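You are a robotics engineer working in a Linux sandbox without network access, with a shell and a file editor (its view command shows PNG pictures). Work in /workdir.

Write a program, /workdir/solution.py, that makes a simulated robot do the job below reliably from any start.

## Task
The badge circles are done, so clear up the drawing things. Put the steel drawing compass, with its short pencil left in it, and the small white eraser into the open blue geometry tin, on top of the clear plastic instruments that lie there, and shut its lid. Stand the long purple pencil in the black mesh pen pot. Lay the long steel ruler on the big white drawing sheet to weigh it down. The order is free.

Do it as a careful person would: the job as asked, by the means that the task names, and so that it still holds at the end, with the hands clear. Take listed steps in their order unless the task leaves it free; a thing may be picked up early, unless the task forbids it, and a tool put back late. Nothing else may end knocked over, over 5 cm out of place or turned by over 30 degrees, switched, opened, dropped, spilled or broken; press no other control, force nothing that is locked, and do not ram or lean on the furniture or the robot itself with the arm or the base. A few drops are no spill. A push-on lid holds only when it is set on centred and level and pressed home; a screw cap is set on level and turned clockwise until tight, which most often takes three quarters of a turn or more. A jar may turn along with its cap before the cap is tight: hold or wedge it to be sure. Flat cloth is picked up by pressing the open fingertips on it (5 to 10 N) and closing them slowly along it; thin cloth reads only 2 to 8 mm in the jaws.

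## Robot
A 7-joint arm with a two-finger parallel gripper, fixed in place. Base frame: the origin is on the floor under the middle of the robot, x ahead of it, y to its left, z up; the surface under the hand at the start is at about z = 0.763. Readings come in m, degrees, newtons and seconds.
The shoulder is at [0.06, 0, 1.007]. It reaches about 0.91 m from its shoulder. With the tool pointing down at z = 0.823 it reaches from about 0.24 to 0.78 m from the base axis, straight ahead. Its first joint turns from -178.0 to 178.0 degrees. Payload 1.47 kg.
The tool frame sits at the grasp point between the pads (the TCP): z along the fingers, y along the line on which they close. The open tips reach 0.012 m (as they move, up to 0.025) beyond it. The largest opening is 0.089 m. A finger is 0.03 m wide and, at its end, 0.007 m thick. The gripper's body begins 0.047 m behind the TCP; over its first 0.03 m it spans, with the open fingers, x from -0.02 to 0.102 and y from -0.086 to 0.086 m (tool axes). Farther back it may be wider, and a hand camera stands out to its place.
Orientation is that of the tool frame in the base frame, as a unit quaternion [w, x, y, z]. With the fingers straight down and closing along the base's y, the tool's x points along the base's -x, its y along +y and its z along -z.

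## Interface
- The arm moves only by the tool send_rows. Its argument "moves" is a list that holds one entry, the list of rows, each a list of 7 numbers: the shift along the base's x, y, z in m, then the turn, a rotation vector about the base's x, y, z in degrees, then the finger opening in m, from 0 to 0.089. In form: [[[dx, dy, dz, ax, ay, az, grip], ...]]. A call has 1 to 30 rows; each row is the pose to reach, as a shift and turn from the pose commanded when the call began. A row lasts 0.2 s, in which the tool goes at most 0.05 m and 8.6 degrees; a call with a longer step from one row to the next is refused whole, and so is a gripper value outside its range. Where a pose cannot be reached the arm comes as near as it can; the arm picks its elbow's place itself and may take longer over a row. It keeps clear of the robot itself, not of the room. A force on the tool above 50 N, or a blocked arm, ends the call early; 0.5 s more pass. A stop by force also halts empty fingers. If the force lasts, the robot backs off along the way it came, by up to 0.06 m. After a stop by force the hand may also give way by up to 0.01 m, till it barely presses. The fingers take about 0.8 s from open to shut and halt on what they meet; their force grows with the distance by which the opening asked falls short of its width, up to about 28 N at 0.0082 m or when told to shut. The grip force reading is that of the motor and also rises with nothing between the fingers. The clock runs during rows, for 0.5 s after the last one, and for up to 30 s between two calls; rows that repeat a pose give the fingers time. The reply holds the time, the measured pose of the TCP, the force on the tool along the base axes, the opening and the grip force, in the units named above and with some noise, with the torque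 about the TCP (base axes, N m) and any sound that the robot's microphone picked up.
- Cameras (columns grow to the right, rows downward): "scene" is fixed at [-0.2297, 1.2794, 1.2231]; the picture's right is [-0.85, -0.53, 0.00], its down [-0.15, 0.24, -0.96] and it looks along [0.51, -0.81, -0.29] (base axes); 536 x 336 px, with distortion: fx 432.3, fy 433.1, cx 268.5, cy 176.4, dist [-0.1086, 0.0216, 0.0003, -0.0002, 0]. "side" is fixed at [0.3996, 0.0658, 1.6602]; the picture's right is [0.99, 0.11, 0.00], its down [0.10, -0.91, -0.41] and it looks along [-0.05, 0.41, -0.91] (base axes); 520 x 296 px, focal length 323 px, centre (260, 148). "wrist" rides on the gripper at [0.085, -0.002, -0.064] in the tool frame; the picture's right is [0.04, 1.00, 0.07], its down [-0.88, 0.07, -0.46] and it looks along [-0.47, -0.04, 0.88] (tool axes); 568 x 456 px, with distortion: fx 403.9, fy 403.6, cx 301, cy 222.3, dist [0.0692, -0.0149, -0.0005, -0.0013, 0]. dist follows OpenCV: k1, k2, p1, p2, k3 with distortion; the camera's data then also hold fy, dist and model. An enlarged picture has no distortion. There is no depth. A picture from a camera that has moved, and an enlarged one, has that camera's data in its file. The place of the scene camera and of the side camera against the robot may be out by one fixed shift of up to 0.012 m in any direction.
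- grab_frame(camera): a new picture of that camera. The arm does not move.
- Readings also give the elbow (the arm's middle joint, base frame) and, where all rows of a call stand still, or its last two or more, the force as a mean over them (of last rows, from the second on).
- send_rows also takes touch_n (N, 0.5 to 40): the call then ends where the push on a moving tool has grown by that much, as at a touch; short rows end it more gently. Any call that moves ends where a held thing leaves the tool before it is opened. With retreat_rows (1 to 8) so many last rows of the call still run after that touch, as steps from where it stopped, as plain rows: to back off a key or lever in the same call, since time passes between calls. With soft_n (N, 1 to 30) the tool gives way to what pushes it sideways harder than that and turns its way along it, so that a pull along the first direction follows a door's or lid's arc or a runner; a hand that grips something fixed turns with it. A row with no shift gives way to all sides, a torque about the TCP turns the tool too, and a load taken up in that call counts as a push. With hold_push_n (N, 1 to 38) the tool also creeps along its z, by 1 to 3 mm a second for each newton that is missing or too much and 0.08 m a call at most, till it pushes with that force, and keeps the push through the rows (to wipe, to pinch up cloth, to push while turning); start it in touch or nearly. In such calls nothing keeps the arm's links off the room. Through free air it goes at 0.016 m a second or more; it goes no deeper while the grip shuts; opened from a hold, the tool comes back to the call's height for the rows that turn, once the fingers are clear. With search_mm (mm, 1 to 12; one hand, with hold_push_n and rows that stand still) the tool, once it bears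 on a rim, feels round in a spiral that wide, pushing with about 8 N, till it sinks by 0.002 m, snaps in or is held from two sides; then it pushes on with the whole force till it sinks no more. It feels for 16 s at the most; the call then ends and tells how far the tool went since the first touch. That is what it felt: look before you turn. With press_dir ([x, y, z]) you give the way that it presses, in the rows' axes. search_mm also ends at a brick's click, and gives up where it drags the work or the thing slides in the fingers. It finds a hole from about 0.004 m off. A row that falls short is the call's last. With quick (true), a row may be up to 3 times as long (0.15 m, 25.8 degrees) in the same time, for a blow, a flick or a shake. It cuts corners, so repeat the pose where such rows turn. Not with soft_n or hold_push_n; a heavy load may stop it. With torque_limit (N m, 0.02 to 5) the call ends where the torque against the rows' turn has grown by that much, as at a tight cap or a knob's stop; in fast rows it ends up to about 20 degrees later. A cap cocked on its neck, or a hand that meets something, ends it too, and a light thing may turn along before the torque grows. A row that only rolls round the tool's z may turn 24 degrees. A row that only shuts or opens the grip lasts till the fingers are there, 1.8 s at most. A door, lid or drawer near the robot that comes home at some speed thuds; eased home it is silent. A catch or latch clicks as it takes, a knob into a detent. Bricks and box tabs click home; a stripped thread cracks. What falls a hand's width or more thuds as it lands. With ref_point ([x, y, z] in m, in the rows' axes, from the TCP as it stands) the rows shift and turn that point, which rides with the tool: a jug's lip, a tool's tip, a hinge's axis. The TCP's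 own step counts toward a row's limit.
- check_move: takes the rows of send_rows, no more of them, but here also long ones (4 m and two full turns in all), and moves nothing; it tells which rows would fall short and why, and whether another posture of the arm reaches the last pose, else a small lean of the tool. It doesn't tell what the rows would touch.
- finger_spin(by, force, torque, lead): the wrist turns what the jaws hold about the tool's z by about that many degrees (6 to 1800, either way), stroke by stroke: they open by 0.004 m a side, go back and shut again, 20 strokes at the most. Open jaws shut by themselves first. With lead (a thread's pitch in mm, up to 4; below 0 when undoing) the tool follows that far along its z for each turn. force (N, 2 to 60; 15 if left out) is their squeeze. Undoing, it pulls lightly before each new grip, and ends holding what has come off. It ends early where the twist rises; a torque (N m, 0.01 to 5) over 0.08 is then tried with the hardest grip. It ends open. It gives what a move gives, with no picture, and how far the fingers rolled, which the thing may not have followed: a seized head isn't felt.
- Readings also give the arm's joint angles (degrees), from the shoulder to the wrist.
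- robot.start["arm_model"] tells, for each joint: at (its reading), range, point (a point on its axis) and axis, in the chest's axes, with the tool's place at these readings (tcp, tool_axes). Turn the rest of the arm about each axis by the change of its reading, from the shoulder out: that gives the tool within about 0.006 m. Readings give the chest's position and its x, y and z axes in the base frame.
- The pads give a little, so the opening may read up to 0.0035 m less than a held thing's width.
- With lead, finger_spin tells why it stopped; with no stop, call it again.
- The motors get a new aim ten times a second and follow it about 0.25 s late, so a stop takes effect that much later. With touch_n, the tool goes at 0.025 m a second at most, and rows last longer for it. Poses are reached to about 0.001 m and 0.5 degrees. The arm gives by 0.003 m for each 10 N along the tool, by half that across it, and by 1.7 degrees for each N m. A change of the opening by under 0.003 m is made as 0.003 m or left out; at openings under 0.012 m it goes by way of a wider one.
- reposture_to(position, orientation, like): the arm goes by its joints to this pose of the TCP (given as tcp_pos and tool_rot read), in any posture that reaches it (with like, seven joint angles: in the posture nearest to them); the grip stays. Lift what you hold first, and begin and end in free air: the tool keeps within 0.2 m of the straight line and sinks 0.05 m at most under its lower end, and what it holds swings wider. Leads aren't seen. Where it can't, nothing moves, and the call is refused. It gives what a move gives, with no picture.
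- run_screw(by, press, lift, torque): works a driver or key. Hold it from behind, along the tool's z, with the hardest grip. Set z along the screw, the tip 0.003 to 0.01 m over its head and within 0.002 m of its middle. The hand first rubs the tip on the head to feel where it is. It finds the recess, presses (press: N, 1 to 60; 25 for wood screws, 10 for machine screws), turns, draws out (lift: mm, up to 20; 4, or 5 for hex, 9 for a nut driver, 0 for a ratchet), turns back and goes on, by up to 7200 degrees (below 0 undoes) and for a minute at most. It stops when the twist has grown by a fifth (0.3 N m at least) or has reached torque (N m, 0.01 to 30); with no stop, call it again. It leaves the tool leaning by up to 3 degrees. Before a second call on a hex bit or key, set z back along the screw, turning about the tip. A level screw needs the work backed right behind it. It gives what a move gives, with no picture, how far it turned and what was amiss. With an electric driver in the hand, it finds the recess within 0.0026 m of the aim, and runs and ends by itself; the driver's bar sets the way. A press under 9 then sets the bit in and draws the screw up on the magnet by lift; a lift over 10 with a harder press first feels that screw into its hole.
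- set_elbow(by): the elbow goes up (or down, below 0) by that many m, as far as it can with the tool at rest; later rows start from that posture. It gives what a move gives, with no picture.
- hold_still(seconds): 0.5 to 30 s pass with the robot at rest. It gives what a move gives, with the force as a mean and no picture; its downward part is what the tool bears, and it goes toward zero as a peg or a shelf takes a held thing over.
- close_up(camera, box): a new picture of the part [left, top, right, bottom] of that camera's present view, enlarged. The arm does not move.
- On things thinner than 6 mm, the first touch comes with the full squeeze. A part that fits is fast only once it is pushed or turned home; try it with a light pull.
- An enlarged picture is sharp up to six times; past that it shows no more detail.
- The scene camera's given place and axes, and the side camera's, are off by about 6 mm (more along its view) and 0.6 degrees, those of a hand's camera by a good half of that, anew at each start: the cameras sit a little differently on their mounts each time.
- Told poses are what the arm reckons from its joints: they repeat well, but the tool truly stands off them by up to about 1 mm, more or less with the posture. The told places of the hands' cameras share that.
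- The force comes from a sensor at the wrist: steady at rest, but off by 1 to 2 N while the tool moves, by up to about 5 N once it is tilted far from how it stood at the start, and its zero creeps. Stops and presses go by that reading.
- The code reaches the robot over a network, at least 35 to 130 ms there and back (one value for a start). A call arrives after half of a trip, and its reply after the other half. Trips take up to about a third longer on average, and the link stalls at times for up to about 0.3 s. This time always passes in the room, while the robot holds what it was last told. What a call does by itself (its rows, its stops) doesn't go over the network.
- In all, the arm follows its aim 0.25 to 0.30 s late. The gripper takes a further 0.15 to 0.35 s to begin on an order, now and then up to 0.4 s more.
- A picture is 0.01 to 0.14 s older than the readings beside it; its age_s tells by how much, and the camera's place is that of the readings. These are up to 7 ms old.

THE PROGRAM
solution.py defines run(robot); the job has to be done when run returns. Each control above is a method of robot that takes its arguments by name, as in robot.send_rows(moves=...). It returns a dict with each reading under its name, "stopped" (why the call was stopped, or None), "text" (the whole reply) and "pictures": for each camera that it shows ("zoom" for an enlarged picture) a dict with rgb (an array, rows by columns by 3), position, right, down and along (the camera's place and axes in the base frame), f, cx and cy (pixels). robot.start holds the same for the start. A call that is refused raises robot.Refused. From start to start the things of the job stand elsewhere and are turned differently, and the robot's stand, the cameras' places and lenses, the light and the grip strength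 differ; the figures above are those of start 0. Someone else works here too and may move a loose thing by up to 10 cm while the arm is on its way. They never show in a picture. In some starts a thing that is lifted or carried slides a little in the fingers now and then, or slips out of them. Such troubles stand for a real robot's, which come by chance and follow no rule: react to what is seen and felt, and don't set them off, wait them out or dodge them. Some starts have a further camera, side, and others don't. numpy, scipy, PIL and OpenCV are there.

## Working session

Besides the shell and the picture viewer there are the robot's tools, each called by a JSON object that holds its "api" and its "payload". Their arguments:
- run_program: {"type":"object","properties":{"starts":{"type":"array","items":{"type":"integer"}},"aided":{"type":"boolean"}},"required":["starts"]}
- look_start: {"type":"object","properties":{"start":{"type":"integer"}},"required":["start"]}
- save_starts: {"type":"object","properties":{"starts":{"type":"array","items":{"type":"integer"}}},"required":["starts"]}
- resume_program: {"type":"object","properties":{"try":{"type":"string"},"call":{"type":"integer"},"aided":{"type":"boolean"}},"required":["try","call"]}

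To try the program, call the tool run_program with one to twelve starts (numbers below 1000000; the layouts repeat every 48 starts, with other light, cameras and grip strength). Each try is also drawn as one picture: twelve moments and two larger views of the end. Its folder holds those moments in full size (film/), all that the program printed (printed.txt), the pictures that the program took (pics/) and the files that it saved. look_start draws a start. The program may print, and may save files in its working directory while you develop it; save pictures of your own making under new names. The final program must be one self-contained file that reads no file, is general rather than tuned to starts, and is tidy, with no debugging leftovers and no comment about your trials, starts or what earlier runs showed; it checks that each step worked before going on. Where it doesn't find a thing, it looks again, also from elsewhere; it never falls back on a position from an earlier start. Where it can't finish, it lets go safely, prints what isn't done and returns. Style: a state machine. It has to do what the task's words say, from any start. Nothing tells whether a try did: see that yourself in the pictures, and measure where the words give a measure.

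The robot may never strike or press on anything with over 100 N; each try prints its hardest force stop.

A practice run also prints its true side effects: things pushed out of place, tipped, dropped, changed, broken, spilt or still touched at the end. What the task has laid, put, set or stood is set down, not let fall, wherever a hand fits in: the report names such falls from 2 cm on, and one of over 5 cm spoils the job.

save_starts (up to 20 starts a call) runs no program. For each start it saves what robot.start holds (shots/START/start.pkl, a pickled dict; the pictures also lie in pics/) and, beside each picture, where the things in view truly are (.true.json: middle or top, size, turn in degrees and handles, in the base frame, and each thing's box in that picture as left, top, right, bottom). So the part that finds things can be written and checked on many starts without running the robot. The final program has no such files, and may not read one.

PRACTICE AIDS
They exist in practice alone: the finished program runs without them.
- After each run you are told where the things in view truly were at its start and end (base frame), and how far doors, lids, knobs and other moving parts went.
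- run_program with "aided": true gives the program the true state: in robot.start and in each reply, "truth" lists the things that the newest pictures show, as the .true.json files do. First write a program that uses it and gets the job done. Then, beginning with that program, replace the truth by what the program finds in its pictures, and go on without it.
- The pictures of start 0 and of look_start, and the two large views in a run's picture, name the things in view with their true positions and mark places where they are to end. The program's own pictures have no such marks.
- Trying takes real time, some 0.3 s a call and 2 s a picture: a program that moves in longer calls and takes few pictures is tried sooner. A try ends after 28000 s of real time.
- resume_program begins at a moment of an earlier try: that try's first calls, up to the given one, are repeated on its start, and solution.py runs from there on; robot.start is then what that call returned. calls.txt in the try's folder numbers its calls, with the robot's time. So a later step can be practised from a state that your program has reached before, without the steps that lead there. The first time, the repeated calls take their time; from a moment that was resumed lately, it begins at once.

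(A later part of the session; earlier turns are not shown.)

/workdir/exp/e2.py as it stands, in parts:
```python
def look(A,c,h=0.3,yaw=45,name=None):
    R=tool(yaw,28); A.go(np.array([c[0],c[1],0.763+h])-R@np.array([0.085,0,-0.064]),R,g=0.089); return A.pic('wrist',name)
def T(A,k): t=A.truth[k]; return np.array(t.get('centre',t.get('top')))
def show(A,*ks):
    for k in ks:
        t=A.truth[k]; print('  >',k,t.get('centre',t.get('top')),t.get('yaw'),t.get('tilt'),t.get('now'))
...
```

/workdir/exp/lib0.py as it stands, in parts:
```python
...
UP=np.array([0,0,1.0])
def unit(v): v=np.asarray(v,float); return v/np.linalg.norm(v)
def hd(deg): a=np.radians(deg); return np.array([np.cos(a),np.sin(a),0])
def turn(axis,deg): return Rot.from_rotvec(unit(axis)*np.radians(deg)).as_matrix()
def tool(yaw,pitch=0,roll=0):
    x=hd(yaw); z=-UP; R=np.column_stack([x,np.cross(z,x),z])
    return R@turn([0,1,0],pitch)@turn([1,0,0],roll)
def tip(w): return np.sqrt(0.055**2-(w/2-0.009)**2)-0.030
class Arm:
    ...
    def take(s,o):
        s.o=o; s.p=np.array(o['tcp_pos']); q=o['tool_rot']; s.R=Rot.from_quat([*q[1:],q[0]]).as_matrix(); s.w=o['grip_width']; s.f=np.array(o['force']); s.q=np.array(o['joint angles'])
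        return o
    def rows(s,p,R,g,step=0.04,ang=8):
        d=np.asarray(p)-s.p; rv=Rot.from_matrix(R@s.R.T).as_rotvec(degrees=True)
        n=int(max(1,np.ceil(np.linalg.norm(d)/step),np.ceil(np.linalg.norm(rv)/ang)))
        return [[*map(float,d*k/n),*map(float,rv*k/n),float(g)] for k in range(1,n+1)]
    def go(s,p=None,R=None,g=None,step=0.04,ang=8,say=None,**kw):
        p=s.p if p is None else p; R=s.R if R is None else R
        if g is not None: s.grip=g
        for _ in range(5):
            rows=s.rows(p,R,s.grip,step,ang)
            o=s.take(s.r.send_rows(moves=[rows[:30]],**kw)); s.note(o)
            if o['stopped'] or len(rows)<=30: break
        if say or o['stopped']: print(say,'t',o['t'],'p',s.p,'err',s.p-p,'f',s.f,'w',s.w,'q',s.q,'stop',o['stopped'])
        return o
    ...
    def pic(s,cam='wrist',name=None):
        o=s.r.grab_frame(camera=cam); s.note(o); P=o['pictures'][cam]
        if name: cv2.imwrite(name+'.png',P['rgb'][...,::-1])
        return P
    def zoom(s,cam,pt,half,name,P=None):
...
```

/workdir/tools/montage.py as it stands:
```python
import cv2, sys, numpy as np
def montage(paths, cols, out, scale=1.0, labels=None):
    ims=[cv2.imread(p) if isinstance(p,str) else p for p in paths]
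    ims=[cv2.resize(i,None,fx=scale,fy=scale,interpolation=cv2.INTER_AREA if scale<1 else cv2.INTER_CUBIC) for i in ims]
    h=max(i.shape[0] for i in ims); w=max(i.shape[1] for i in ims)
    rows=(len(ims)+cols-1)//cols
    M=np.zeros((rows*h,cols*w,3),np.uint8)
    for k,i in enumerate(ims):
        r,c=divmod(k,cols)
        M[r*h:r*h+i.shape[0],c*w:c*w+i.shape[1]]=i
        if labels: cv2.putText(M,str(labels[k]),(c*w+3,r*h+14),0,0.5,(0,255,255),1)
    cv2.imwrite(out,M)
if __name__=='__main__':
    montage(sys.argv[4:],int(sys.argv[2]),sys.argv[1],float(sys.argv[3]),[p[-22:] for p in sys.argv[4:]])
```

```bash
cd /workdir/runs/004_start0; head -27 printed.txt | sed 's/ q \[[^]]*\]//' | cut -c1-200; python3 ../../tools/montage.py ../../tmp/m.png 3 0.8 held.png held_s.png over.png set_s.png in2.png shut.png
```

```text
touch t 9.8 p [0.4954 0.4882 0.7881] err [0.0001 0.     0.0084] f [-0.3 -0.5  0.5] w 0.0396 stop stopped in row 8: the force on the tool changed by as much as was asked; the commanded pose now lies on
table 0.7642112256587701
up t 10.6 p [0.4953 0.4885 0.7925] err [-0.0001  0.0003  0.0004] f [ 0.1 -0.2 -0.2] w 0.0396 stop None
shut t 12.0 p [0.4954 0.4884 0.7924] err [ 0.0001 -0.0001 -0.0001] f [ 0.  -0.1 -0.2] w 0.0172 stop None
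28.1
lift t 13.6 p [0.4949 0.4878 0.8319] err [-0.0005 -0.0006 -0.0005] f [ 0.   0.  -0.3] w 0.0172 stop None
over t 17.5 p [0.4665 0.2951 0.8261] err [-0.0004  0.0003 -0.0004] f [-0.1  0.1 -0.4] w 0.0172 stop None
  > drawing compass [0.475, 0.251, 0.809] -124.0 25 None
  > compass head [0.462, 0.288, 0.804] None None 11.8
  > geometry tin lid [0.459, 0.221, 0.833] None None 88.0
set t 22.9 p [0.4667 0.2943 0.7956] err [ 0.0002 -0.0008  0.0095] f [0.  0.1 0.9] w 0.0172 stop stopped in row 23: the force on the tool changed by as much as was asked; the commanded pose now lies on
open t 24.3 p [0.467  0.2945 0.7967] err [0.0003 0.0002 0.0011] f [-0.3  0.1  2.6] w 0.0281 stop None
  > drawing compass [0.475, 0.251, 0.772] -127.0 5 None
  > compass head [0.463, 0.289, 0.772] None None 11.7
  > geometry tin lid [0.459, 0.221, 0.833] None None 88.0
  > geometry tin [0.493, 0.249, 0.774] 129.0 0 None
touch t 36.2 p [0.6075 0.2992 0.788 ] err [0.0003 0.     0.0066] f [-0.4 -0.3  0.3] w 0.0399 stop stopped in row 9: the force on the tool changed by as much as was asked; the commanded pose now lies o
table 0.7641112256587701
up t 37.0 p [0.6074 0.299  0.7917] err [-0.0001 -0.0002 -0.0003] f [-0.2 -0.1 -0.2] w 0.0399 stop None
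shut t 38.3 p [0.6074 0.2991 0.7919] err [0.     0.0001 0.0002] f [-0.2  0.   0. ] w 0.0185 stop None
27.6
lift t 39.9 p [0.6069 0.2995 0.8321] err [-0.0005  0.0004  0.0002] f [-0.1 -0.2 -0.3] w 0.0185 stop None
over t 43.9 p [0.5339 0.2058 0.827 ] err [-0.0009  0.0002 -0.0005] f [-0.2 -0.1 -0.3] w 0.0185 stop None
set t 48.9 p [0.5344 0.2053 0.7987] err [ 0.0005 -0.0005  0.0137] f [-0.4 -0.1  0.5] w 0.0185 stop stopped in row 22: the force on the tool changed by as much as was asked; the commanded pose now lies
open t 50.3 p [0.5344 0.2053 0.7987] err [0. 0. 0.] f [-0.2  0.   0. ] w 0.0284 stop None
  > drawing compass [0.475, 0.251, 0.772] -127.0 5 None
  > eraser [0.529, 0.201, 0.772] -141.0 0 None
```

View /workdir/tmp/m.png

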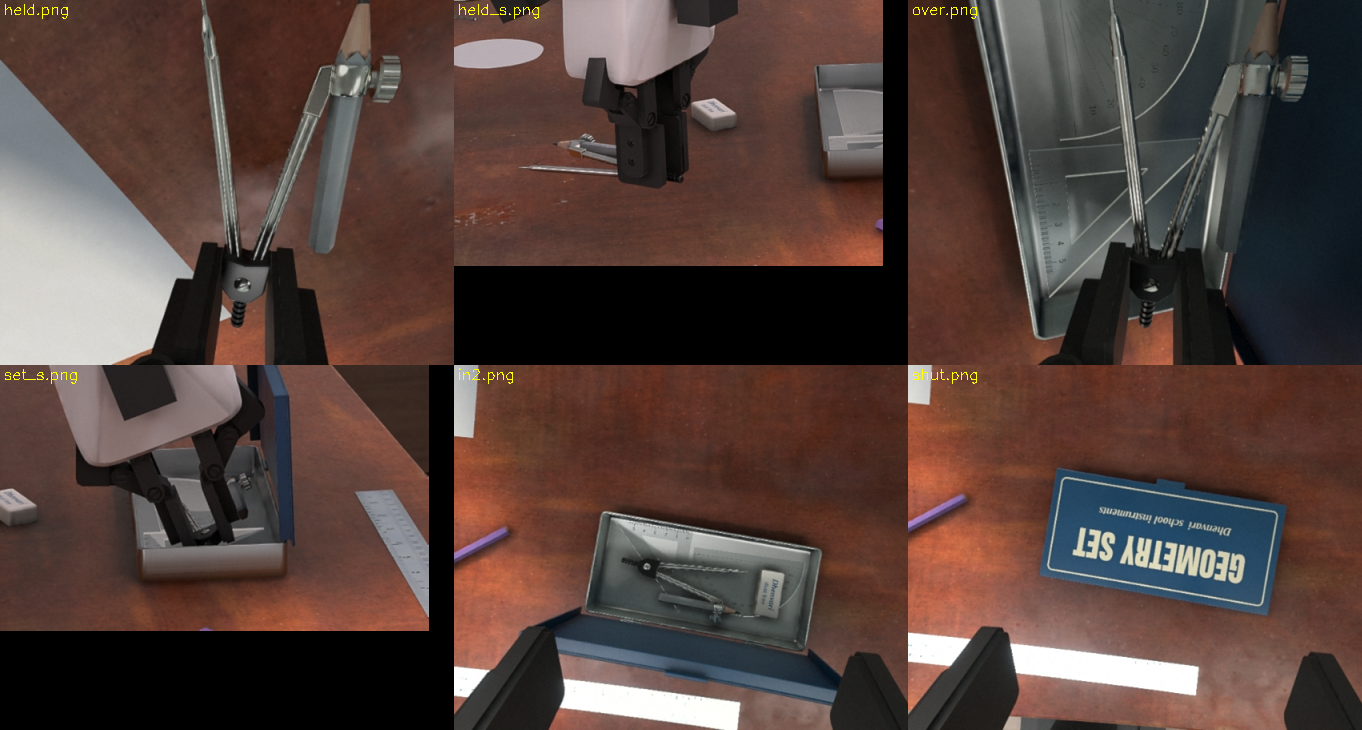

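```bash
cd /workdir
cat > exp/cam.py <<'EOF'
class Cam:
    def __init__(s,P):
        s.rgb=P['rgb']; s.c=np.array(P['position']); s.A=np.array([P['right'],P['down'],P['along']]); s.K=np.array([[P['f'],0,P['cx']],[0,P.get('fy',P['f']),P['cy']],[0,0,1.]]); s.D=np.array(P.get('dist',np.zeros(5)),float)
    def back(s,uv,z):
        n=cv2.undistortPoints(np.array(uv,float).reshape(-1,1,2),s.K,s.D).reshape(-1,2); r=np.c_[n,np.ones(len(n))]@s.A
        return s.c+r*((z-s.c[2])/r[:,2:])
EOF
cat > tools/kin.py <<'EOF'
import pickle, numpy as np, sys
exec(open('/workdir/exp/lib0.py').read())
M=pickle.load(open('/workdir/shots/0/start.pkl','rb'))['arm_model']
Q0=np.radians(M['at']); PT=np.array(M['point'])+[0,0,1.007]; AX=np.array(M['axis']); TCP=np.array(M['tcp'])+[0,0,1.007]; R0=np.array(M['tool_axes']).T; LIM=np.radians(M['range'])
def fk(q):
    R=np.eye(3); t=np.zeros(3); P=[];A=[]
    for i in range(7):
        P.append(R@PT[i]+t); A.append(R@AX[i]); S=cv2.Rodrigues(AX[i]*(q[i]-Q0[i]))[0]
        t=t+R@(PT[i]-S@PT[i]); R=R@S
    return R@TCP+t,R@R0,np.array(P),np.array(A)
def ik(p,R,q,it=60):
    q=q.copy()
    for _ in range(it):
        a,B,P,A=fk(q); e=np.r_[p-a,0.25*cv2.Rodrigues(R@B.T)[0].ravel()]
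        J=np.r_[np.cross(A,a-P).T,0.25*A.T]
        if np.linalg.norm(e)<2e-4: break
        dq=J.T@np.linalg.solve(J@J.T+1e-4*np.eye(6),e); q=np.clip(q+dq*min(1,0.3/abs(dq).max()),LIM[:,0],LIM[:,1])
    return q,np.linalg.norm(e)
def follow(q,poses):
    out=[]
    for p,R in poses:
        a,B,_,_=fk(q); rv=Rot.from_matrix(R@B.T).as_rotvec(); n=int(max(1,np.linalg.norm(p-a)/0.03,np.linalg.norm(rv)/0.12)); worst=0; sp=0
        for k in range(1,n+1):
            q2,e=ik(a+(p-a)*k/n,Rot.from_rotvec(rv*k/n).as_matrix()@B,q); worst=max(worst,e); sp=max(sp,abs(q2-q).max()); q=q2
        out.append((np.degrees(q).round(),round(worst,4),round(np.degrees(sp))))
    return out
if __name__=='__main__':
    n=hd(45); e=hd(135); q=np.radians([48,-12,0,93,0,71,0.])
    for pitch in (30,):
      for sg in (-1,1):
        for al in (25,45,70):
          for e0 in (-0.2,-0.1,0,0.1,0.2):
            a=np.radians(al); m=-np.cos(a)*n-sg*np.sin(a)*e; p=n*0.29+e*e0+UP*0.763
            z=-m*np.cos(np.radians(pitch))-UP*np.sin(np.radians(pitch)); u=-np.sin(a)*n+sg*np.cos(a)*e
            x=-u; R=np.column_stack([x,np.cross(z,x),z])
            r=follow(q,[(p+UP*0.15+n*0.05,tool(np.degrees(np.arctan2(x[1],x[0])))),(p+m*0.05+UP*0.1,R),(p+m*0.05,R)])
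            print(pitch,sg,al,e0,r[-1],r[1][1:])
EOF
python3 tools/kin.py; cat > tmp/t.py <<'EOF'
import json
exec(open('exp/lib0.py').read()); exec(open('exp/cam.py').read())
P=json.load(open('runs/003_start0/pics/004_wrist.json')); P['rgb']=None
b=Cam(P).back([[10,355],[200,373],[460,399]],0.763); print(b); d=unit(b[0]-b[2]); n=np.cross(d,UP); print(n, b@n, np.degrees(np.arctan2(n[1],n[0])))
EOF
python3 tmp/t.py
```

```text
30 -1 25 -0.2 (array([-122.,  118., -175.,  181.,  141.,  -66.,  124.]), np.float64(0.2407), 2) (np.float64(0.194), 233)
30 -1 25 -0.1 (array([ 98.,  80.,   9., 180.,  67., -95., -15.]), np.float64(0.0082), 16) (np.float64(0.2056), 229)
30 -1 25 0 (array([146.,   4., -28., 177., -82.,  58.,  91.]), np.float64(0.0154), 18) (np.float64(0.1088), 25)
30 -1 25 0.1 (array([ 30., -46., 112., 167., -19.,  28.,  47.]), np.float64(0.0002), 13) (np.float64(0.0001), 12)
30 -1 25 0.2 (array([ 75.,  37.,  55., 141., -79.,  92.,  82.]), np.float64(0.0001), 12) (np.float64(0.0001), 24)
30 -1 45 -0.2 (array([-175.,   72.,  -31.,  168., -175.,    2., -127.]), np.float64(0.1006), 181) (np.float64(0.5385), 190)
30 -1 45 -0.1 (array([ 67.,  66.,  30., 169.,  82., -95., -44.]), np.float64(0.0002), 16) (np.float64(0.3033), 263)
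30 -1 45 0 (array([ 17., -38., 112., 169., -24.,  35.,  55.]), np.float64(0.0002), 16) (np.float64(0.0001), 12)
30 -1 45 0.1 (array([  1., -34., 124., 151., -27.,  49.,  57.]), np.float64(0.0001), 21) (np.float64(0.0002), 18)
30 -1 45 0.2 (array([ 85.,  39.,  42., 126., -63.,  93.,  82.]), np.float64(0.0), 6) (np.float64(0.0001), 11)
30 -1 70 -0.2 (array([  3.,  13.,  57., 171., -95.,  70.,  87.]), np.float64(0.0), 26) (np.float64(0.0206), 15)
30 -1 70 -0.1 (array([-23., -25., 118., 165., -45.,  44.,  70.]), np.float64(0.0001), 29) (np.float64(0.0002), 12)
30 -1 70 0 (array([ 46.,  34.,  55., 146., -63.,  90.,  92.]), np.float64(0.0001), 20) (np.float64(0.0002), 14)
30 -1 70 0.1 (array([ 69.,  39.,  44., 128., -54.,  93.,  89.]), np.float64(0.0), 6) (np.float64(0.0001), 11)
30 -1 70 0.2 (array([ 88.,  46.,  34., 107., -48.,  99.,  83.]), np.float64(0.0), 5) (np.float64(0.0), 10)
30 1 25 -0.2 (array([  61.,  -47., -113.,  164.,   17.,   29.,  -45.]), np.float64(0.0001), 12) (np.float64(0.0), 12)
30 1 25 -0.1 (array([ 40.,  13., -65., 174.,  85.,  72., -91.]), np.float64(0.0156), 31) (np.float64(0.0943), 20)
30 1 25 0 (array([ 73., -62., 175., 171., 175.,  -8., 100.]), np.float64(0.1044), 7) (np.float64(0.2078), 218)
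30 1 25 0.1 (array([-175.,  -41.,  -87.,  181., -169.,   81., -126.]), np.float64(0.2781), 162) (np.float64(0.1885), 224)
30 1 25 0.2 (array([ -0., -63., 156., 177.,  46., -58., 161.]), np.float64(0.008), 19) (np.float64(0.0425), 52)
30 1 45 -0.2 (array([  89.,  -36., -125.,  148.,   25.,   50.,  -55.]), np.float64(0.0001), 16) (np.float64(0.0001), 20)
30 1 45 -0.1 (array([  73.,  -40., -113.,  167.,   19.,   36.,  -51.]), np.float64(0.0002), 15) (np.float64(0.0001), 12)
30 1 45 0 (array([-25.,   4.,  16., 177.,  82.,  59., -90.]), np.float64(0.0149), 17) (np.float64(0.0888), 21)
30 1 45 0.1 (array([ 94., -69., 175., 172., 175.,   1., 100.]), np.float64(0.1162), 44) (np.float64(0.2676), 185)
30 1 45 0.2 (array([ 175., -107., -144.,  177.,  -24.,  -91.,  -16.]), np.float64(0.0002), 14) (np.float64(0.0792), 58)
30 1 70 -0.2 (array([ 21.,  41., -45., 125.,  54.,  95., -89.]), np.float64(0.0), 6) (np.float64(0.0001), 12)
30 1 70 -0.1 (array([ 43.,  37., -56., 143.,  63.,  92., -93.]), np.float64(0.0001), 20) (np.float64(0.0001), 19)
30 1 70 0 (array([ 109.,  -28., -118.,  164.,   38.,   44.,  -66.]), np.float64(0.0), 25) (np.float64(0.0002), 12)
30 1 70 0.1 (array([ 130.,  -20., -112.,  171.,   78.,   42.,  -84.]), np.float64(0.0002), 39) (np.float64(0.0151), 14)
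30 1 70 0.2 (array([101.,   8., -43., 173., 121.,  64., -85.]), np.float64(0.0002), 18) (np.float64(0.0001), 21)
[[-0.0506  0.5594  0.763 ]
 [ 0.1375  0.36    0.763 ]
 [ 0.3956  0.0961  0.763 ]]
[ 0.7203  0.6937 -0.    ] [0.3516 0.3488 0.3516] 43.92232179393311
```

```bash
cd /workdir && sed -i "s/'stop',o\['stopped'\])/'stop',(o['stopped'] or '')[:90])/" exp/lib0.py && sed -n '1,13p' exp/e2.py > exp/h.py && cat > exp/e3.py <<'EOF'
def run(robot):
    A=Arm(robot); zt=A.truth['drawing sheet']['top_z']
    d=A.truth['left table drawer']; n=-unit(d['axis']); e=np.cross(UP,n); edge=np.array(d['handles'][0])@n-0.005
    c=T(A,'steel ruler'); u=hd(A.truth['steel ruler']['yaw']); sg=-1
    if u@e*sg<0: u=-u
    print('edge',edge,'ruler',c@n-edge,c@e)
    look(A,c+n*0.1,0.45,name='r0')
    x=np.cross(UP,u); x=x if x@n>0 else -x
    R=tool(np.degrees(np.arctan2(x[1],x[0]))); w=0.08
    p=c-u*0.06; p[2]=zt+tip(w)+0.006
    A.go(p+UP*0.1,R,g=w); A.go(p,R); A.go(p-UP*0.012,R,step=0.001,touch_n=3,say='touch'); print('top',A.p[2]-tip(w),zt)
    al=np.radians(50); u2=-np.sin(al)*n+sg*np.cos(al)*e; c2=n*(edge+0.035)+e*0.17+UP*zt
    rot=np.degrees(np.arctan2(np.cross(u,u2)[2],u@u2)); p2=c2-u2*0.06
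    o=A.take(robot.send_rows(moves=[[[0,0,0,0,0,0,w]]*4],hold_push_n=8)); print(A.p,A.f)
    p2[2]=A.p[2]
    A.go(p2,turn(UP,rot)@A.R,step=0.005,ang=3,hold_push_n=8,say='slid')
    A.go(A.p+UP*0.05,A.R); look(A,c2+n*0.05,0.4,name='r1'); show(A,'steel ruler'); print('want',c2,np.degrees(np.arctan2(u2[1],u2[0])))
    c=T(A,'steel ruler'); u=hd(A.truth['steel ruler']['yaw']); u=u if u@n<0 else -u
    m=np.cross(UP,u); m=m if m@n<0 else -m
    def pose(pitch):
        z=-m*np.cos(np.radians(pitch))-UP*np.sin(np.radians(pitch)); return np.column_stack([-u,np.cross(z,-u),z])
    R=pose(30); far=c+u*0.09-m*0.013; far[2]=zt+0.002
    g=far-R[:,2]*0.027
    print(robot.check_move(moves=[A.rows(g+m*0.05+UP*0.1,R,0.05,1,360)])['text'])
    A.go(g+m*0.05+UP*0.1,R,g=0.05,say='pre'); A.go(g+m*0.05,R,say='down',step=0.02); A.go(g,R,step=0.005,touch_n=4,say='in')
    A.pic('wrist','r2'); A.zoom('scene',A.p,0.12,'r2s')
    for w in (0.04,0.03,0.02,0.012): A.go(None,R,g=w)
    A.go(None,R,g=0,say='shut'); A.pic('wrist','r3'); A.zoom('scene',A.p,0.12,'r3s'); show(A,'steel ruler')
    A.go(A.p+UP*0.03,R,step=0.005,say='lift'); A.pic('side');show(A,'steel ruler'); print(A.o['wrist_torque'])
    A.go(A.p+UP*0.05+n*0.05,pose(65),say='turned'); A.pic('wrist','r4'); A.zoom('scene',A.p,0.25,'r4s'); show(A,'steel ruler')
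    cs=np.array(A.truth['drawing sheet']['own_corners']); sc=cs.mean(0); Ls=unit(cs[1]-cs[0])
    opts=[turn(UP,a)@Ls for a in (31,-31,149,-149)]; v=max(opts,key=lambda v:v@u)
    rot=np.degrees(np.arctan2(np.cross(u,v)[2],u@v)); R=turn(UP,rot)@pose(65); m2=turn(UP,rot)@m
    g=sc+v*0.09-m2*0.013-R[:,2]*0.027
    A.go(g+UP*0.04,R,step=0.02,say='oversheet'); A.go(g+UP*0.012,R); A.go(g-UP*0.005,R,step=0.001,touch_n=2.5,say='set')
    A.zoom('scene',A.p,0.12,'r5s'); show(A,'steel ruler')
    up=R[:,1]*np.sign(R[2,1]); A.go(A.p+UP*0.003,R); A.go(A.p+up*0.008,R,g=0.016,step=0.002,say='open1'); A.zoom('scene',A.p,0.12,'r6s'); show(A,'steel ruler')
    A.go(A.p+UP*0.008+m2*0.01,R,g=0.06,step=0.002,say='open2'); A.zoom('scene',A.p,0.12,'r7s'); show(A,'steel ruler')
    A.go(A.p+UP*0.1,R); look(A,sc-n*0.1,0.4,name='r8'); show(A,'steel ruler','drawing sheet')
EOF
cat exp/lib0.py exp/h.py exp/e3.py > solution.py
```

```text
(no output)
```

{"api": "run_program", "payload": {"starts": [29], "aided": true}}

```text
start 29: the program crashed; ended at 0 s after 0 calls; force stops 0; side effects: none; picture: runs/005_start29/film.png
truly, at the start (base frame, m): drawing compass middle [0.528, 0.419, 0.774], turned -54.0 degrees; geometry tin inside top [0.537, 0.142, 0.77], turned 121.0 degrees; eraser middle [0.641, 0.176, 0.774], turned -103.0 degrees; geometry tin lid middle [0.486, 0.111, 0.836], turned to 105.3 degrees (shut 0.0, open 115.0); long pencil middle [0.355, 0.36, 0.772], turned 78.0 degrees; pen pot top [0.113, 0.642, 0.772], turned 56.0 degrees; steel ruler middle [0.151, 0.348, 0.769], turned 134.0 degrees; drawing sheet middle [0.391, 0.611, 0.769], its own corners [[0.215, 0.659, 0.769], [0.404, 0.43, 0.769], [0.566, 0.564, 0.769], [0.377, 0.793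, 0.769]], 100% lying open; pen pot middle [0.113, 0.642, 0.817], turned 56.0 degrees; left table drawer middle [0.259, 0.486, 0.674], slid to 0.0 (shut 0.0, open 0.3)
truly, at the end (base frame, m): drawing compass middle [0.528, 0.419, 0.774], turned -54.0 degrees; geometry tin inside top [0.537, 0.142, 0.77], turned 121.0 degrees; eraser middle [0.641, 0.176, 0.774], turned -103.0 degrees; geometry tin lid middle [0.486, 0.111, 0.836], turned to 105.3 degrees (shut 0.0, open 115.0); long pencil middle [0.355, 0.36, 0.772], turned 78.0 degrees; pen pot top [0.113, 0.642, 0.772], turned 56.0 degrees; steel ruler middle [0.151, 0.348, 0.769], turned 134.0 degrees; drawing sheet middle [0.391, 0.611, 0.769], its own corners [[0.215, 0.659, 0.769], [0.404, 0.43, 0.769], [0.566, 0.564, 0.769], [0.377, 0.793, 0.769]], 100% lying open; pen pot middle [0.113, 0.642, 0.817], turned 56.0 degrees; left table drawer middle [0.259, 0.486, 0.674], slid to 0.0 (shut 0.0, open 0.3)
truly, parts that move: geometry tin lid turns from 0 (shut) to 115 (open) degrees: 105.3 at the start, 105.3 to 105.3 on the way, 105.3 at the end; left table drawer slides from 0 (shut) to 300 (open) mm: 0 at the start, 0 to 0 on the way, 0 at the end
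Traceback (most recent call last):
  File "solution.py", line 62
    def run(robot):
    ^^^
IndentationError: expected an indented block after function definition on line 61
```

```bash
cd /workdir && sed -n '1,11p' exp/e2.py > exp/h.py && cat exp/lib0.py exp/h.py exp/e3.py > solution.py && python3 -m py_compile solution.py && tail -2 exp/h.py
```

```text
    print('table',A.p[2]-tip(w))
    A.go(A.p+UP*0.004,R,say='up'); A.go(None,R,g=0,say='shut'); print(A.o['finger_force'])
```

{"api": "run_program", "payload": {"starts": [29], "aided": true}}

```text
start 29: the program ran to its end; ended at 54 s after 46 calls; force stops 0; side effects: none; picture: runs/006_start29/film.png
truly, at the start (base frame, m): drawing compass middle [0.528, 0.419, 0.774], turned -54.0 degrees; geometry tin inside top [0.537, 0.142, 0.77], turned 121.0 degrees; eraser middle [0.641, 0.176, 0.774], turned -103.0 degrees; geometry tin lid middle [0.486, 0.111, 0.836], turned to 105.3 degrees (shut 0.0, open 115.0); long pencil middle [0.355, 0.36, 0.772], turned 78.0 degrees; pen pot top [0.113, 0.642, 0.772], turned 56.0 degrees; steel ruler middle [0.151, 0.348, 0.769], turned 134.0 degrees; drawing sheet middle [0.391, 0.611, 0.769], its own corners [[0.215, 0.659, 0.769], [0.404, 0.43, 0.769], [0.566, 0.564, 0.769], [0.377, 0.793, 0.769]], 100% lying open; pen pot middle [0.113, 0.642, 0.817], turned 56.0 degrees; left table drawer middle [0.259, 0.486, 0.674], slid to 0.0 (shut 0.0, open 0.3)
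truly, at the end (base frame, m): drawing compass middle [0.528, 0.419, 0.774], turned -54.0 degrees; geometry tin inside top [0.537, 0.142, 0.77], turned 121.0 degrees; eraser middle [0.641, 0.176, 0.774], turned -103.0 degrees; geometry tin lid middle [0.486, 0.111, 0.836], turned to 105.3 degrees (shut 0.0, open 115.0); long pencil middle [0.355, 0.36, 0.772], turned 78.0 degrees; pen pot top [0.113, 0.642, 0.772], turned 56.0 degrees; steel ruler middle [0.157, 0.352, 0.769], turned 131.0 degrees; drawing sheet middle [0.386, 0.593, 0.769], its own corners [[0.209, 0.637, 0.769], [0.403, 0.412, 0.769], [0.562, 0.55, 0.769], [0.368, 0.774, 0.769]], 100% lying open; pen pot middle [0.113, 0.642, 0.817], turned 56.0 degrees; compass head middle [0.488, 0.419, 0.774], turned to 11.8 degrees (shut 0.0, open 48.0); compass needle leg middle [0.522, 0.439, 0.772], turned to 23.6 degrees (shut 6.0, open 90.0); left table drawer middle [0.259, 0.486, 0.674], slid to 0.0 (shut 0.0, open 0.3); short pencil middle [0.546, 0.416, 0.774], turned 22.0 degrees; compass clamp nut middle [0.564, 0.414, 0.774], turned to 0.0 degrees (shut 0.0, open 180.0); paper offcut middle [0.169, 0.792, 0.769], its own corners [[0.13, 0.796, 0.769], [0.198, 0.766, 0.769], [0.208, 0.788, 0.769], [0.14, 0.818, 0.769]], 100% lying open; paper offcut middle [0.25, 0.843, 0.769], its own corners [[0.24, 0.874, 0.769], [0.231, 0.817, 0.769], [0.261, 0.812, 0.769], [0.27, 0.87, 0.769]], 100% lying open
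truly, parts that move: geometry tin lid turns from 0 (shut) to 115 (open) degrees: 105.3 at the start, 105.3 to 105.3 on the way, 105.3 at the end; left table drawer slides from 0 (shut) to 300 (open) mm: 0 at the start, 0 to 0 on the way, 0 at the end; compass head turns from 0 (shut) to 48 (open) degrees: 11.8 at the start, 11.8 to 11.8 on the way, 11.8 at the end; compass needle leg turns from 6 (shut) to 90 (open) degrees: 23.6 at the start, 23.6 to 23.6 on the way, 23.6 at the end; compass clamp nut turns from 0 (shut) to 180 (open) degrees: 0 at the start, 0 to 0 on the way, 0 at the end
41] [-0.2 -0.4  6.5]
slid t 16.0 p [0.1534 0.4115 0.7841] err [-0.0002 -0.0015  0.    ] f [-0.8 -2.   7.5] w 0.0809 q [ 53.9  11.5  22.6 138.5  -8.2  31.5  91.7] stop 
  > steel ruler [0.157, 0.352, 0.769] 131.0 0 None
want [0.1445 0.3536 0.769 ] -98.65222278030633
would fall short: row 1 (row 1: joint 4 at its end (1 is at the shoulder); short by 0.049 m and 22.0 degrees; no clear posture reaches the last pose from here; it does with the tool turned by [-6.0, -5.0, -13.0] degrees about the base axes)
pre t 21.9 p [0.1655 0.271  0.927 ] err [-0.005   0.0265  0.0425] f [-0.3  0.1 -0.4] w 0.0497 q [118.  -67.2 -22.8 181.2 -80.4  70.1  32.9] stop 
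down t 22.9 p [0.1657 0.2706 0.9233] err [-0.0048  0.0261  0.1388] f [-0.1  0.3 -0.6] w 0.0497 q [133.4 -73.9 -35.2 181.  -87.9  86.3  35. ] stop 
in t 23.9 p [0.1673 0.2717 0.9196] err [-0.0409 -0.0056  0.1351] f [ 0.3 -0.2 -0.4] w 0.0497 q [134.4 -74.  -37.4 181.2 -90.1  87.3  35. ] stop 
shut t 30.7 p [0.1651 0.2776 0.9211] err [-0.0004  0.0011  0.0001] f [-0.1  0.2 -0.3] w 0.0 q [131.  -67.5 -33.4 180.8 -89.8  81.4  31.5] stop 
  > steel ruler [0.157, 0.352, 0.769] 131.0 0 None
lift t 32.1 p [0.1646 0.2797 0.9304] err [-0.0005  0.0021 -0.0207] f [ 0.2  0.3 -0.6] w 0.0 q [131.  -70.  -32.5 181.2 -90.2  82.1  26.4] stop 
  > steel ruler [0.157, 0.352, 0.769] 131.0 0 None
[0.04, -0.07, -0.02]
turned t 33.8 p [0.2011 0.3129 0.9803] err [-0.001   0.0002 -0.0001] f [0.2 0.3 0.1] w 0.0 q [138.1 -69.3 -46.1 152.3 -66.7  84.2 -11.3] stop 
  > steel ruler [0.157, 0.352, 0.769] 131.0 0 None
oversheet t 39.8 p [0.4768 0.5832 0.8338] err [0.0009 0.0002 0.0003] f [0.3 0.4 0.2] w 0.0 q [  64.    43.2  -13.2   86.6   31.2   29.8 -128.2] stop 
set t 44.5 p [0.4762 0.5836 0.7935] err [0.0003 0.0006 0.005 ] f [-0.1  0.3  0.9] w 0.0 q [  63.6   47.5  -12.2   86.1   34.8   26.3 -131.9] stop stopped in row 16: the force on the tool changed by as much as was asked; the commanded po
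  > steel ruler [0.157, 0.352, 0.769] 131.0 0 None
open1 t 47.0 p [0.4778 0.5898 0.7997] err [-0.0006 -0.0004 -0.0002] f [0.1 0.1 0.3] w 0.0161 q [  63.5   47.9  -12.3   84.2   33.9   27.8 -131.2] stop 
  > steel ruler [0.157, 0.352, 0.769] 131.0 0 None
open2 t 49.1 p [0.4747 0.5803 0.8074] err [ 0.0002 -0.0001 -0.0003] f [0.  0.4 0.2] w 0.0603 q [  64.3   45.4  -13.1   87.3   33.4   27.2 -130.2] stop 
  > steel ruler [0.157, 0.352, 0.769] 131.0 0 None
  > steel ruler [0.157, 0.352, 0.769] 131.0 0 None
  > drawing sheet [0.386, 0.593, 0.769] None None None
```

```bash
cd /workdir/runs/006_start29; head -6 printed.txt | cut -c1-250; head -12 calls.txt; python3 ../../tools/montage.py ../../tmp/m.png 3 0.8 r0.png r1.png
```

```text
edge 0.3071166517958047 ruler 0.03613959668195588 0.16149349176042313
touch t 9.9 p [0.1099 0.3914 0.7849] err [0.0006 0.0002 0.0065] f [0.1 0.  0.9] w 0.0801 q [ 49.7   7.3  32.1 144.5  -7.4  29.5  44.2] stop stopped in row 9: the force on the tool changed by as much as was asked; the commanded pos
top 0.7694687332335979 0.769
[0.1097 0.3927 0.7841] [-0.2 -0.4  6.5]
slid t 16.0 p [0.1534 0.4115 0.7841] err [-0.0002 -0.0015  0.    ] f [-0.8 -2.   7.5] w 0.0809 q [ 53.9  11.5  22.6 138.5  -8.2  31.5  91.7] stop 
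  > steel ruler [0.157, 0.352, 0.769] 131.0 0 None
1 4.3 s send_rows
2 4.4 s grab_frame
3 6.4 s send_rows
4 7.6 s send_rows
5 9.9 s send_rows
6 11.8 s send_rows
7 16.0 s send_rows
8 17.0 s send_rows
9 19.1 s send_rows
10 19.2 s grab_frame
11 19.2 s check_move
12 21.9 s send_rows
```

View /workdir/tmp/m.png

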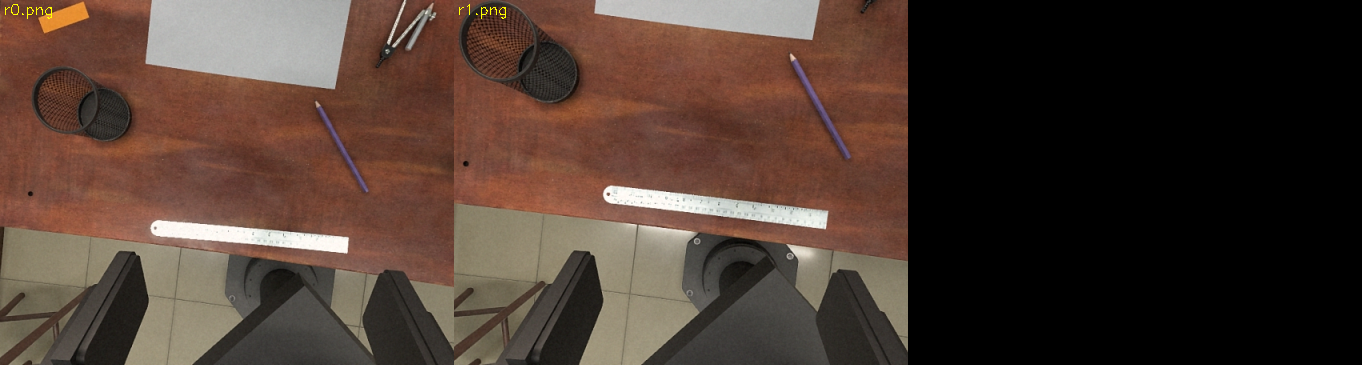

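```bash
cd /workdir && sed -n '1,12p' exp/e2.py > exp/h.py && cat > exp/e4.py <<'EOF'
def run(robot):
    A=Arm(robot); zt=0.769; n=unit([.75,.66,0]); e=np.cross(UP,n)
    look(A,T(A,'steel ruler')+n*0.05,0.3)
    for w,push,pitch,roll,dirn,mode in ((0.08,8,0,0,'n','hold'),(0.08,8,0,0,'u','pos'),(0.02,8,0,0,'-n','pos'),(0.02,20,0,0,'n','pos'),(0.02,3,0,0,'-u','pos'),(0.06,8,15,0,'-n','pos'),(0.06,8,15,0,'u','pos'),(0.0,8,0,0,'n','pos')):
        A.pic(); c=T(A,'steel ruler'); y0=A.truth['steel ruler']['yaw']; u=hd(y0); x=np.cross(UP,u); x=x if x@n>0 else -x
        R=tool(np.degrees(np.arctan2(x[1],x[0])),pitch,roll)
        p=c.copy(); p[2]=zt+0.006; p=p-R[:,2]*tip(w)+R[:,0]*0.015*np.sign(pitch)
        A.go(p+UP*0.02,R,g=w); A.go(p,R); A.go(p-UP*0.012,R,step=0.001,touch_n=3)
        print('case',w,push,pitch,roll,dirn,mode,'z',A.p[2]-p[2]+0.006,'tilt',A.R[:,2])
        d={'n':x,'-n':-x,'u':u,'-u':-u}[dirn]; kw={}
        if mode=='hold': kw=dict(hold_push_n=push); A.take(robot.send_rows(moves=[[[0,0,0,0,0,0,w]]*4],**kw))
        else:
            for k in range(3): A.take(robot.send_rows(moves=[[[0,0,-(push-A.f[2])*0.0002,0,0,0,w]]*2]))
        print('   pressed',A.p[2]-p[2]+0.006,A.f,A.o['wrist_torque'])
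        for k in range(2):
            A.go(A.p+d*0.01,A.R,step=0.002,**kw); print('   ',A.f,A.o['wrist_torque'],'mu',np.hypot(*A.f[:2])/A.f[2])
        A.go(A.p+UP*0.06,R); A.pic(); print('   moved',(T(A,'steel ruler')-c)@d,A.truth['steel ruler']['yaw']-y0)
EOF
cat exp/lib0.py exp/h.py exp/e4.py > solution.py && python3 -m py_compile solution.py
```

```text
(no output)
```

{"api": "run_program", "payload": {"starts": [29], "aided": true}}

```text
start 29: the program ran to its end; ended at 97 s after 88 calls; force stops 0; side effects: none; picture: runs/007_start29/film.png
truly, at the start (base frame, m): drawing compass middle [0.528, 0.419, 0.774], turned -54.0 degrees; geometry tin inside top [0.537, 0.142, 0.77], turned 121.0 degrees; eraser middle [0.641, 0.176, 0.774], turned -103.0 degrees; geometry tin lid middle [0.486, 0.111, 0.836], turned to 105.3 degrees (shut 0.0, open 115.0); long pencil middle [0.355, 0.36, 0.772], turned 78.0 degrees; pen pot top [0.113, 0.642, 0.772], turned 56.0 degrees; steel ruler middle [0.151, 0.348, 0.769], turned 134.0 degrees; drawing sheet middle [0.391, 0.611, 0.769], its own corners [[0.215, 0.659, 0.769], [0.404, 0.43, 0.769], [0.566, 0.564, 0.769], [0.377, 0.793, 0.769]], 100% lying open; pen pot middle [0.113, 0.642, 0.817], turned 56.0 degrees; left table drawer middle [0.259, 0.486, 0.674], slid to 0.0 (shut 0.0, open 0.3)
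truly, at the end (base frame, m): drawing compass middle [0.528, 0.419, 0.774], turned -54.0 degrees; geometry tin inside top [0.537, 0.142, 0.77], turned 121.0 degrees; eraser middle [0.641, 0.176, 0.774], turned -103.0 degrees; geometry tin lid middle [0.486, 0.111, 0.836], turned to 105.3 degrees (shut 0.0, open 115.0); long pencil middle [0.355, 0.36, 0.772], turned 78.0 degrees; pen pot top [0.113, 0.642, 0.772], turned 56.0 degrees; steel ruler middle [0.155, 0.367, 0.769], turned 136.0 degrees; drawing sheet middle [0.391, 0.611, 0.769], its own corners [[0.215, 0.659, 0.769], [0.404, 0.43, 0.769], [0.566, 0.564, 0.769], [0.377, 0.793, 0.769]], 100% lying open; left table drawer middle [0.259, 0.486, 0.674], slid to 0.0 (shut 0.0, open 0.3); pen pot middle [0.113, 0.642, 0.817], turned 56.0 degrees; compass head middle [0.488, 0.419, 0.774], turned to 11.8 degrees (shut 0.0, open 48.0); compass needle leg middle [0.522, 0.439, 0.772], turned to 23.6 degrees (shut 6.0, open 90.0); short pencil middle [0.546, 0.416, 0.774], turned 22.0 degrees; set square middle [0.509, 0.187, 0.771], turned 121.0 degrees; paper offcut middle [0.169, 0.792, 0.769], its own corners [[0.13, 0.796, 0.769], [0.198, 0.766, 0.769], [0.208, 0.788, 0.769], [0.14, 0.818, 0.769]], 100% lying open; geometry tin middle [0.537, 0.142, 0.779], turned 121.0 degrees
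truly, parts that move: geometry tin lid turns from 0 (shut) to 115 (open) degrees: 105.3 at the start, 105.3 to 105.3 on the way, 105.3 at the end; left table drawer slides from 0 (shut) to 300 (open) mm: 0 at the start, 0 to 0 on the way, 0 at the end; compass head turns from 0 (shut) to 48 (open) degrees: 11.8 at the start, 11.8 to 11.8 on the way, 11.8 at the end; compass needle leg turns from 6 (shut) to 90 (open) degrees: 23.6 at the start, 23.6 to 23.6 on the way, 23.6 at the end
6345
    [-4.4 -3.7 16. ] [-0.1, 0.14, 0.03] mu 0.35930705879512026
   moved 0.01832422146030504 1.0
None t 54.4 p [0.1564 0.3616 0.7946] err [ 0.0004 -0.0004  0.0066] f [0.3 0.2 0.7] w 0.02 q [ 37.7   1.7  37.2 148.6  -2.4  30.   33. ] stop stopped in row 8: the force on the tool changed by as much as was asked; the commanded pos
case 0.02 3 0 0 -u pos z 0.0006090916605299094 tilt [ 0.0037  0.0015 -1.    ]
   pressed 0.0005090916605299204 [ 0.  -0.7  3.2] [-0.03, 0.05, 0.03]
    [-1.   0.   3.3] [-0.01, 0.03, 0.0] mu 0.30303030303030304
    [-1.6  0.   6.8] [-0.06, 0.12, 0.03] mu 0.23529411764705885
   moved 0.014834640078435496 0.0
None t 66.0 p [0.1733 0.359  0.7935] err [-0.0002  0.0007  0.0065] f [-0.4  0.5  1.3] w 0.0601 q [ 20.4  -3.2  52.  158.2 -24.1  11.5  51.9] stop stopped in row 8: the force on the tool changed by as much as was asked; the commanded pos
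case 0.06 8 15 0 -n pos z 0.0004945235239760485 tilt [ 0.188   0.1807 -0.9654]
   pressed -0.00020547647602398543 [-0.4  0.7  7.8] [-0.04, 0.06, 0.0]
    [1.1 0.1 8. ] [0.01, 0.09, 0.0] mu 0.13806701271484076
    [0.9 1.5 4.1] [-0.05, 0.0, 0.0] mu 0.42665501669599765
   moved 0.018381976220369408 1.0
None t 77.8 p [0.1599 0.3463 0.7935] err [-0.0005  0.0009  0.0065] f [-0.5  0.5  1.3] w 0.0595 q [ 27.1  -7.2  49.  161.9 -14.   10.2  45.3] stop stopped in row 8: the force on the tool changed by as much as was asked; the commanded pos
case 0.06 8 15 0 u pos z 0.0004945235239760485 tilt [ 0.1832  0.1848 -0.9656]
   pressed 9.452352397609255e-05 [-1.  -1.9  8.4] [-0.17, 0.03, 0.01]
    [ 1.9 -1.8  8.1] [-0.22, -0.03, 0.02] mu 0.3231173414395655
    [0.5 0.7 4.7] [-0.06, 0.04, 0.0] mu 0.1830281971711197
None t 85.5 p [0.1467 0.3588 0.8286] err [-0.0004 -0.0032 -0.0248] f [0.1 0.3 0.4] w 0.0549 q [ 38.8 -14.2  43.1 159.3   1.8  19.   35.4] stop stopped in row 2: the held thing left the tool; the commanded pose is now the measured one
   moved 0.017677669529663664 0.0
None t 90.0 p [0.1423 0.3518 0.7935] err [ 0.0003 -0.0002  0.0062] f [ 0.2 -0.1  1.4] w 0.0 q [ 38.6  -0.6  38.4 150.9   0.5  29.8  31.4] stop stopped in row 8: the force on the tool changed by as much as was asked; the commanded pos
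case 0.0 8 0 0 n pos z 0.0002413601349978648 tilt [ 0.0023 -0.0055 -1.    ]
   pressed 0.00014136013499787582 [-0.7 -2.   6.7] [-0.05, -0.01, 0.0]
    [-1.1 -1.4  6.1] [-0.02, -0.02, 0.03] mu 0.2918769477830304
    [-2.1 -1.4  7.8] [-0.07, 0.05, 0.01] mu 0.32357511446471704
   moved 0.019798989873223347 1.0
```

```bash
cd /workdir; grep -v '^None' $(ls -d runs/* | tail -1)/printed.txt | cut -c1-150 | head -26
```

```text
case 0.08 8 0 0 n hold z 0.000468733233597857 tilt [ 0.0041  0.006  -1.    ]
   pressed -0.00013126676640218791 [-2.  -0.5  9.3] [-0.14, -0.01, -0.06]
    [-0.2  0.1  0.1] [0.0, -0.03, 0.0] mu 2.23606797749979
    [-1.6 -0.1  9.1] [-0.02, 0.11, 0.0] mu 0.17616724771298242
   moved 0.011361348226140504 -1.0
case 0.08 8 0 0 u pos z 0.000668733233597835 tilt [-0.0019 -0.0007 -1.    ]
   pressed 0.00026873323359776803 [-1.3 -1.1  7.2] [0.02, 0.03, -0.05]
    [-0.2 -0.2  7.5] [-0.07, -0.05, -0.04] mu 0.03771236166328253
    [-0.3 -0.2  0.3] [0.03, -0.05, 0.0] mu 1.2018504251546631
   moved 0.007116115649965023 0.0
case 0.02 8 0 0 -n pos z 0.0005090916605299204 tilt [ 0.003   0.0033 -1.    ]
   pressed 0.00030909166052994243 [-1.3 -2.8  8.7] [-0.09, 0.01, 0.01]
    [2.  1.6 5.5] [-0.06, 0.05, 0.01] mu 0.46568176272238904
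    [1.3 2.  5.3] [-0.06, 0.02, 0.0] mu 0.4500702053538326
   moved 0.01769157844179921 0.0
case 0.02 20 0 0 n pos z 0.0006090916605299094 tilt [ 0.  0. -1.]
   pressed 9.091660529975468e-06 [-2.3 -4.1 15.8] [-0.19, 0.1, 0.05]
    [-3.3 -2.6 14.2] [-0.13, 0.08, 0.02] mu 0.29585847236056345
    [-4.4 -3.7 16. ] [-0.1, 0.14, 0.03] mu 0.35930705879512026
   moved 0.01832422146030504 1.0
case 0.02 3 0 0 -u pos z 0.0006090916605299094 tilt [ 0.0037  0.0015 -1.    ]
   pressed 0.0005090916605299204 [ 0.  -0.7  3.2] [-0.03, 0.05, 0.03]
    [-1.   0.   3.3] [-0.01, 0.03, 0.0] mu 0.30303030303030304
    [-1.6  0.   6.8] [-0.06, 0.12, 0.03] mu 0.23529411764705885
   moved 0.014834640078435496 0.0
case 0.06 8 15 0 -n pos z 0.0004945235239760485 tilt [ 0.188   0.1807 -0.9654]
```

```bash
cd /workdir && sed -i 's/; w=0.08$/; w=0.05/; s/hold_push_n=8/hold_push_n=16/g' exp/e3.py && python3 - <<'EOF'
s=open('/workdir/exp/e3.py').read()
s=s.replace("print(A.p,A.f)","print(A.p,A.f,A.R.T@A.o['wrist_torque'])")
s=s.replace("    A.go(p2,turn(UP,rot)@A.R,step=0.005,ang=3,hold_push_n=16,say='slid')","""    p1=A.p.copy()
    for k in (1,2,3):
        A.go(p1+(p2-p1)*k/3,turn(UP,rot*k/3)@R,step=0.005,ang=3,hold_push_n=16); print(A.f,A.R.T@A.o['wrist_torque'],A.w)""")
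s=s.replace("    m=np.cross(UP,u); m=m if","    if abs(u@n)<0.55: return\n    m=np.cross(UP,u); m=m if")
open('/workdir/exp/e3.py','w').write(s)
EOF
cat exp/lib0.py exp/h.py exp/e3.py > solution.py && python3 -m py_compile solution.py
```

```text
(no output)
```

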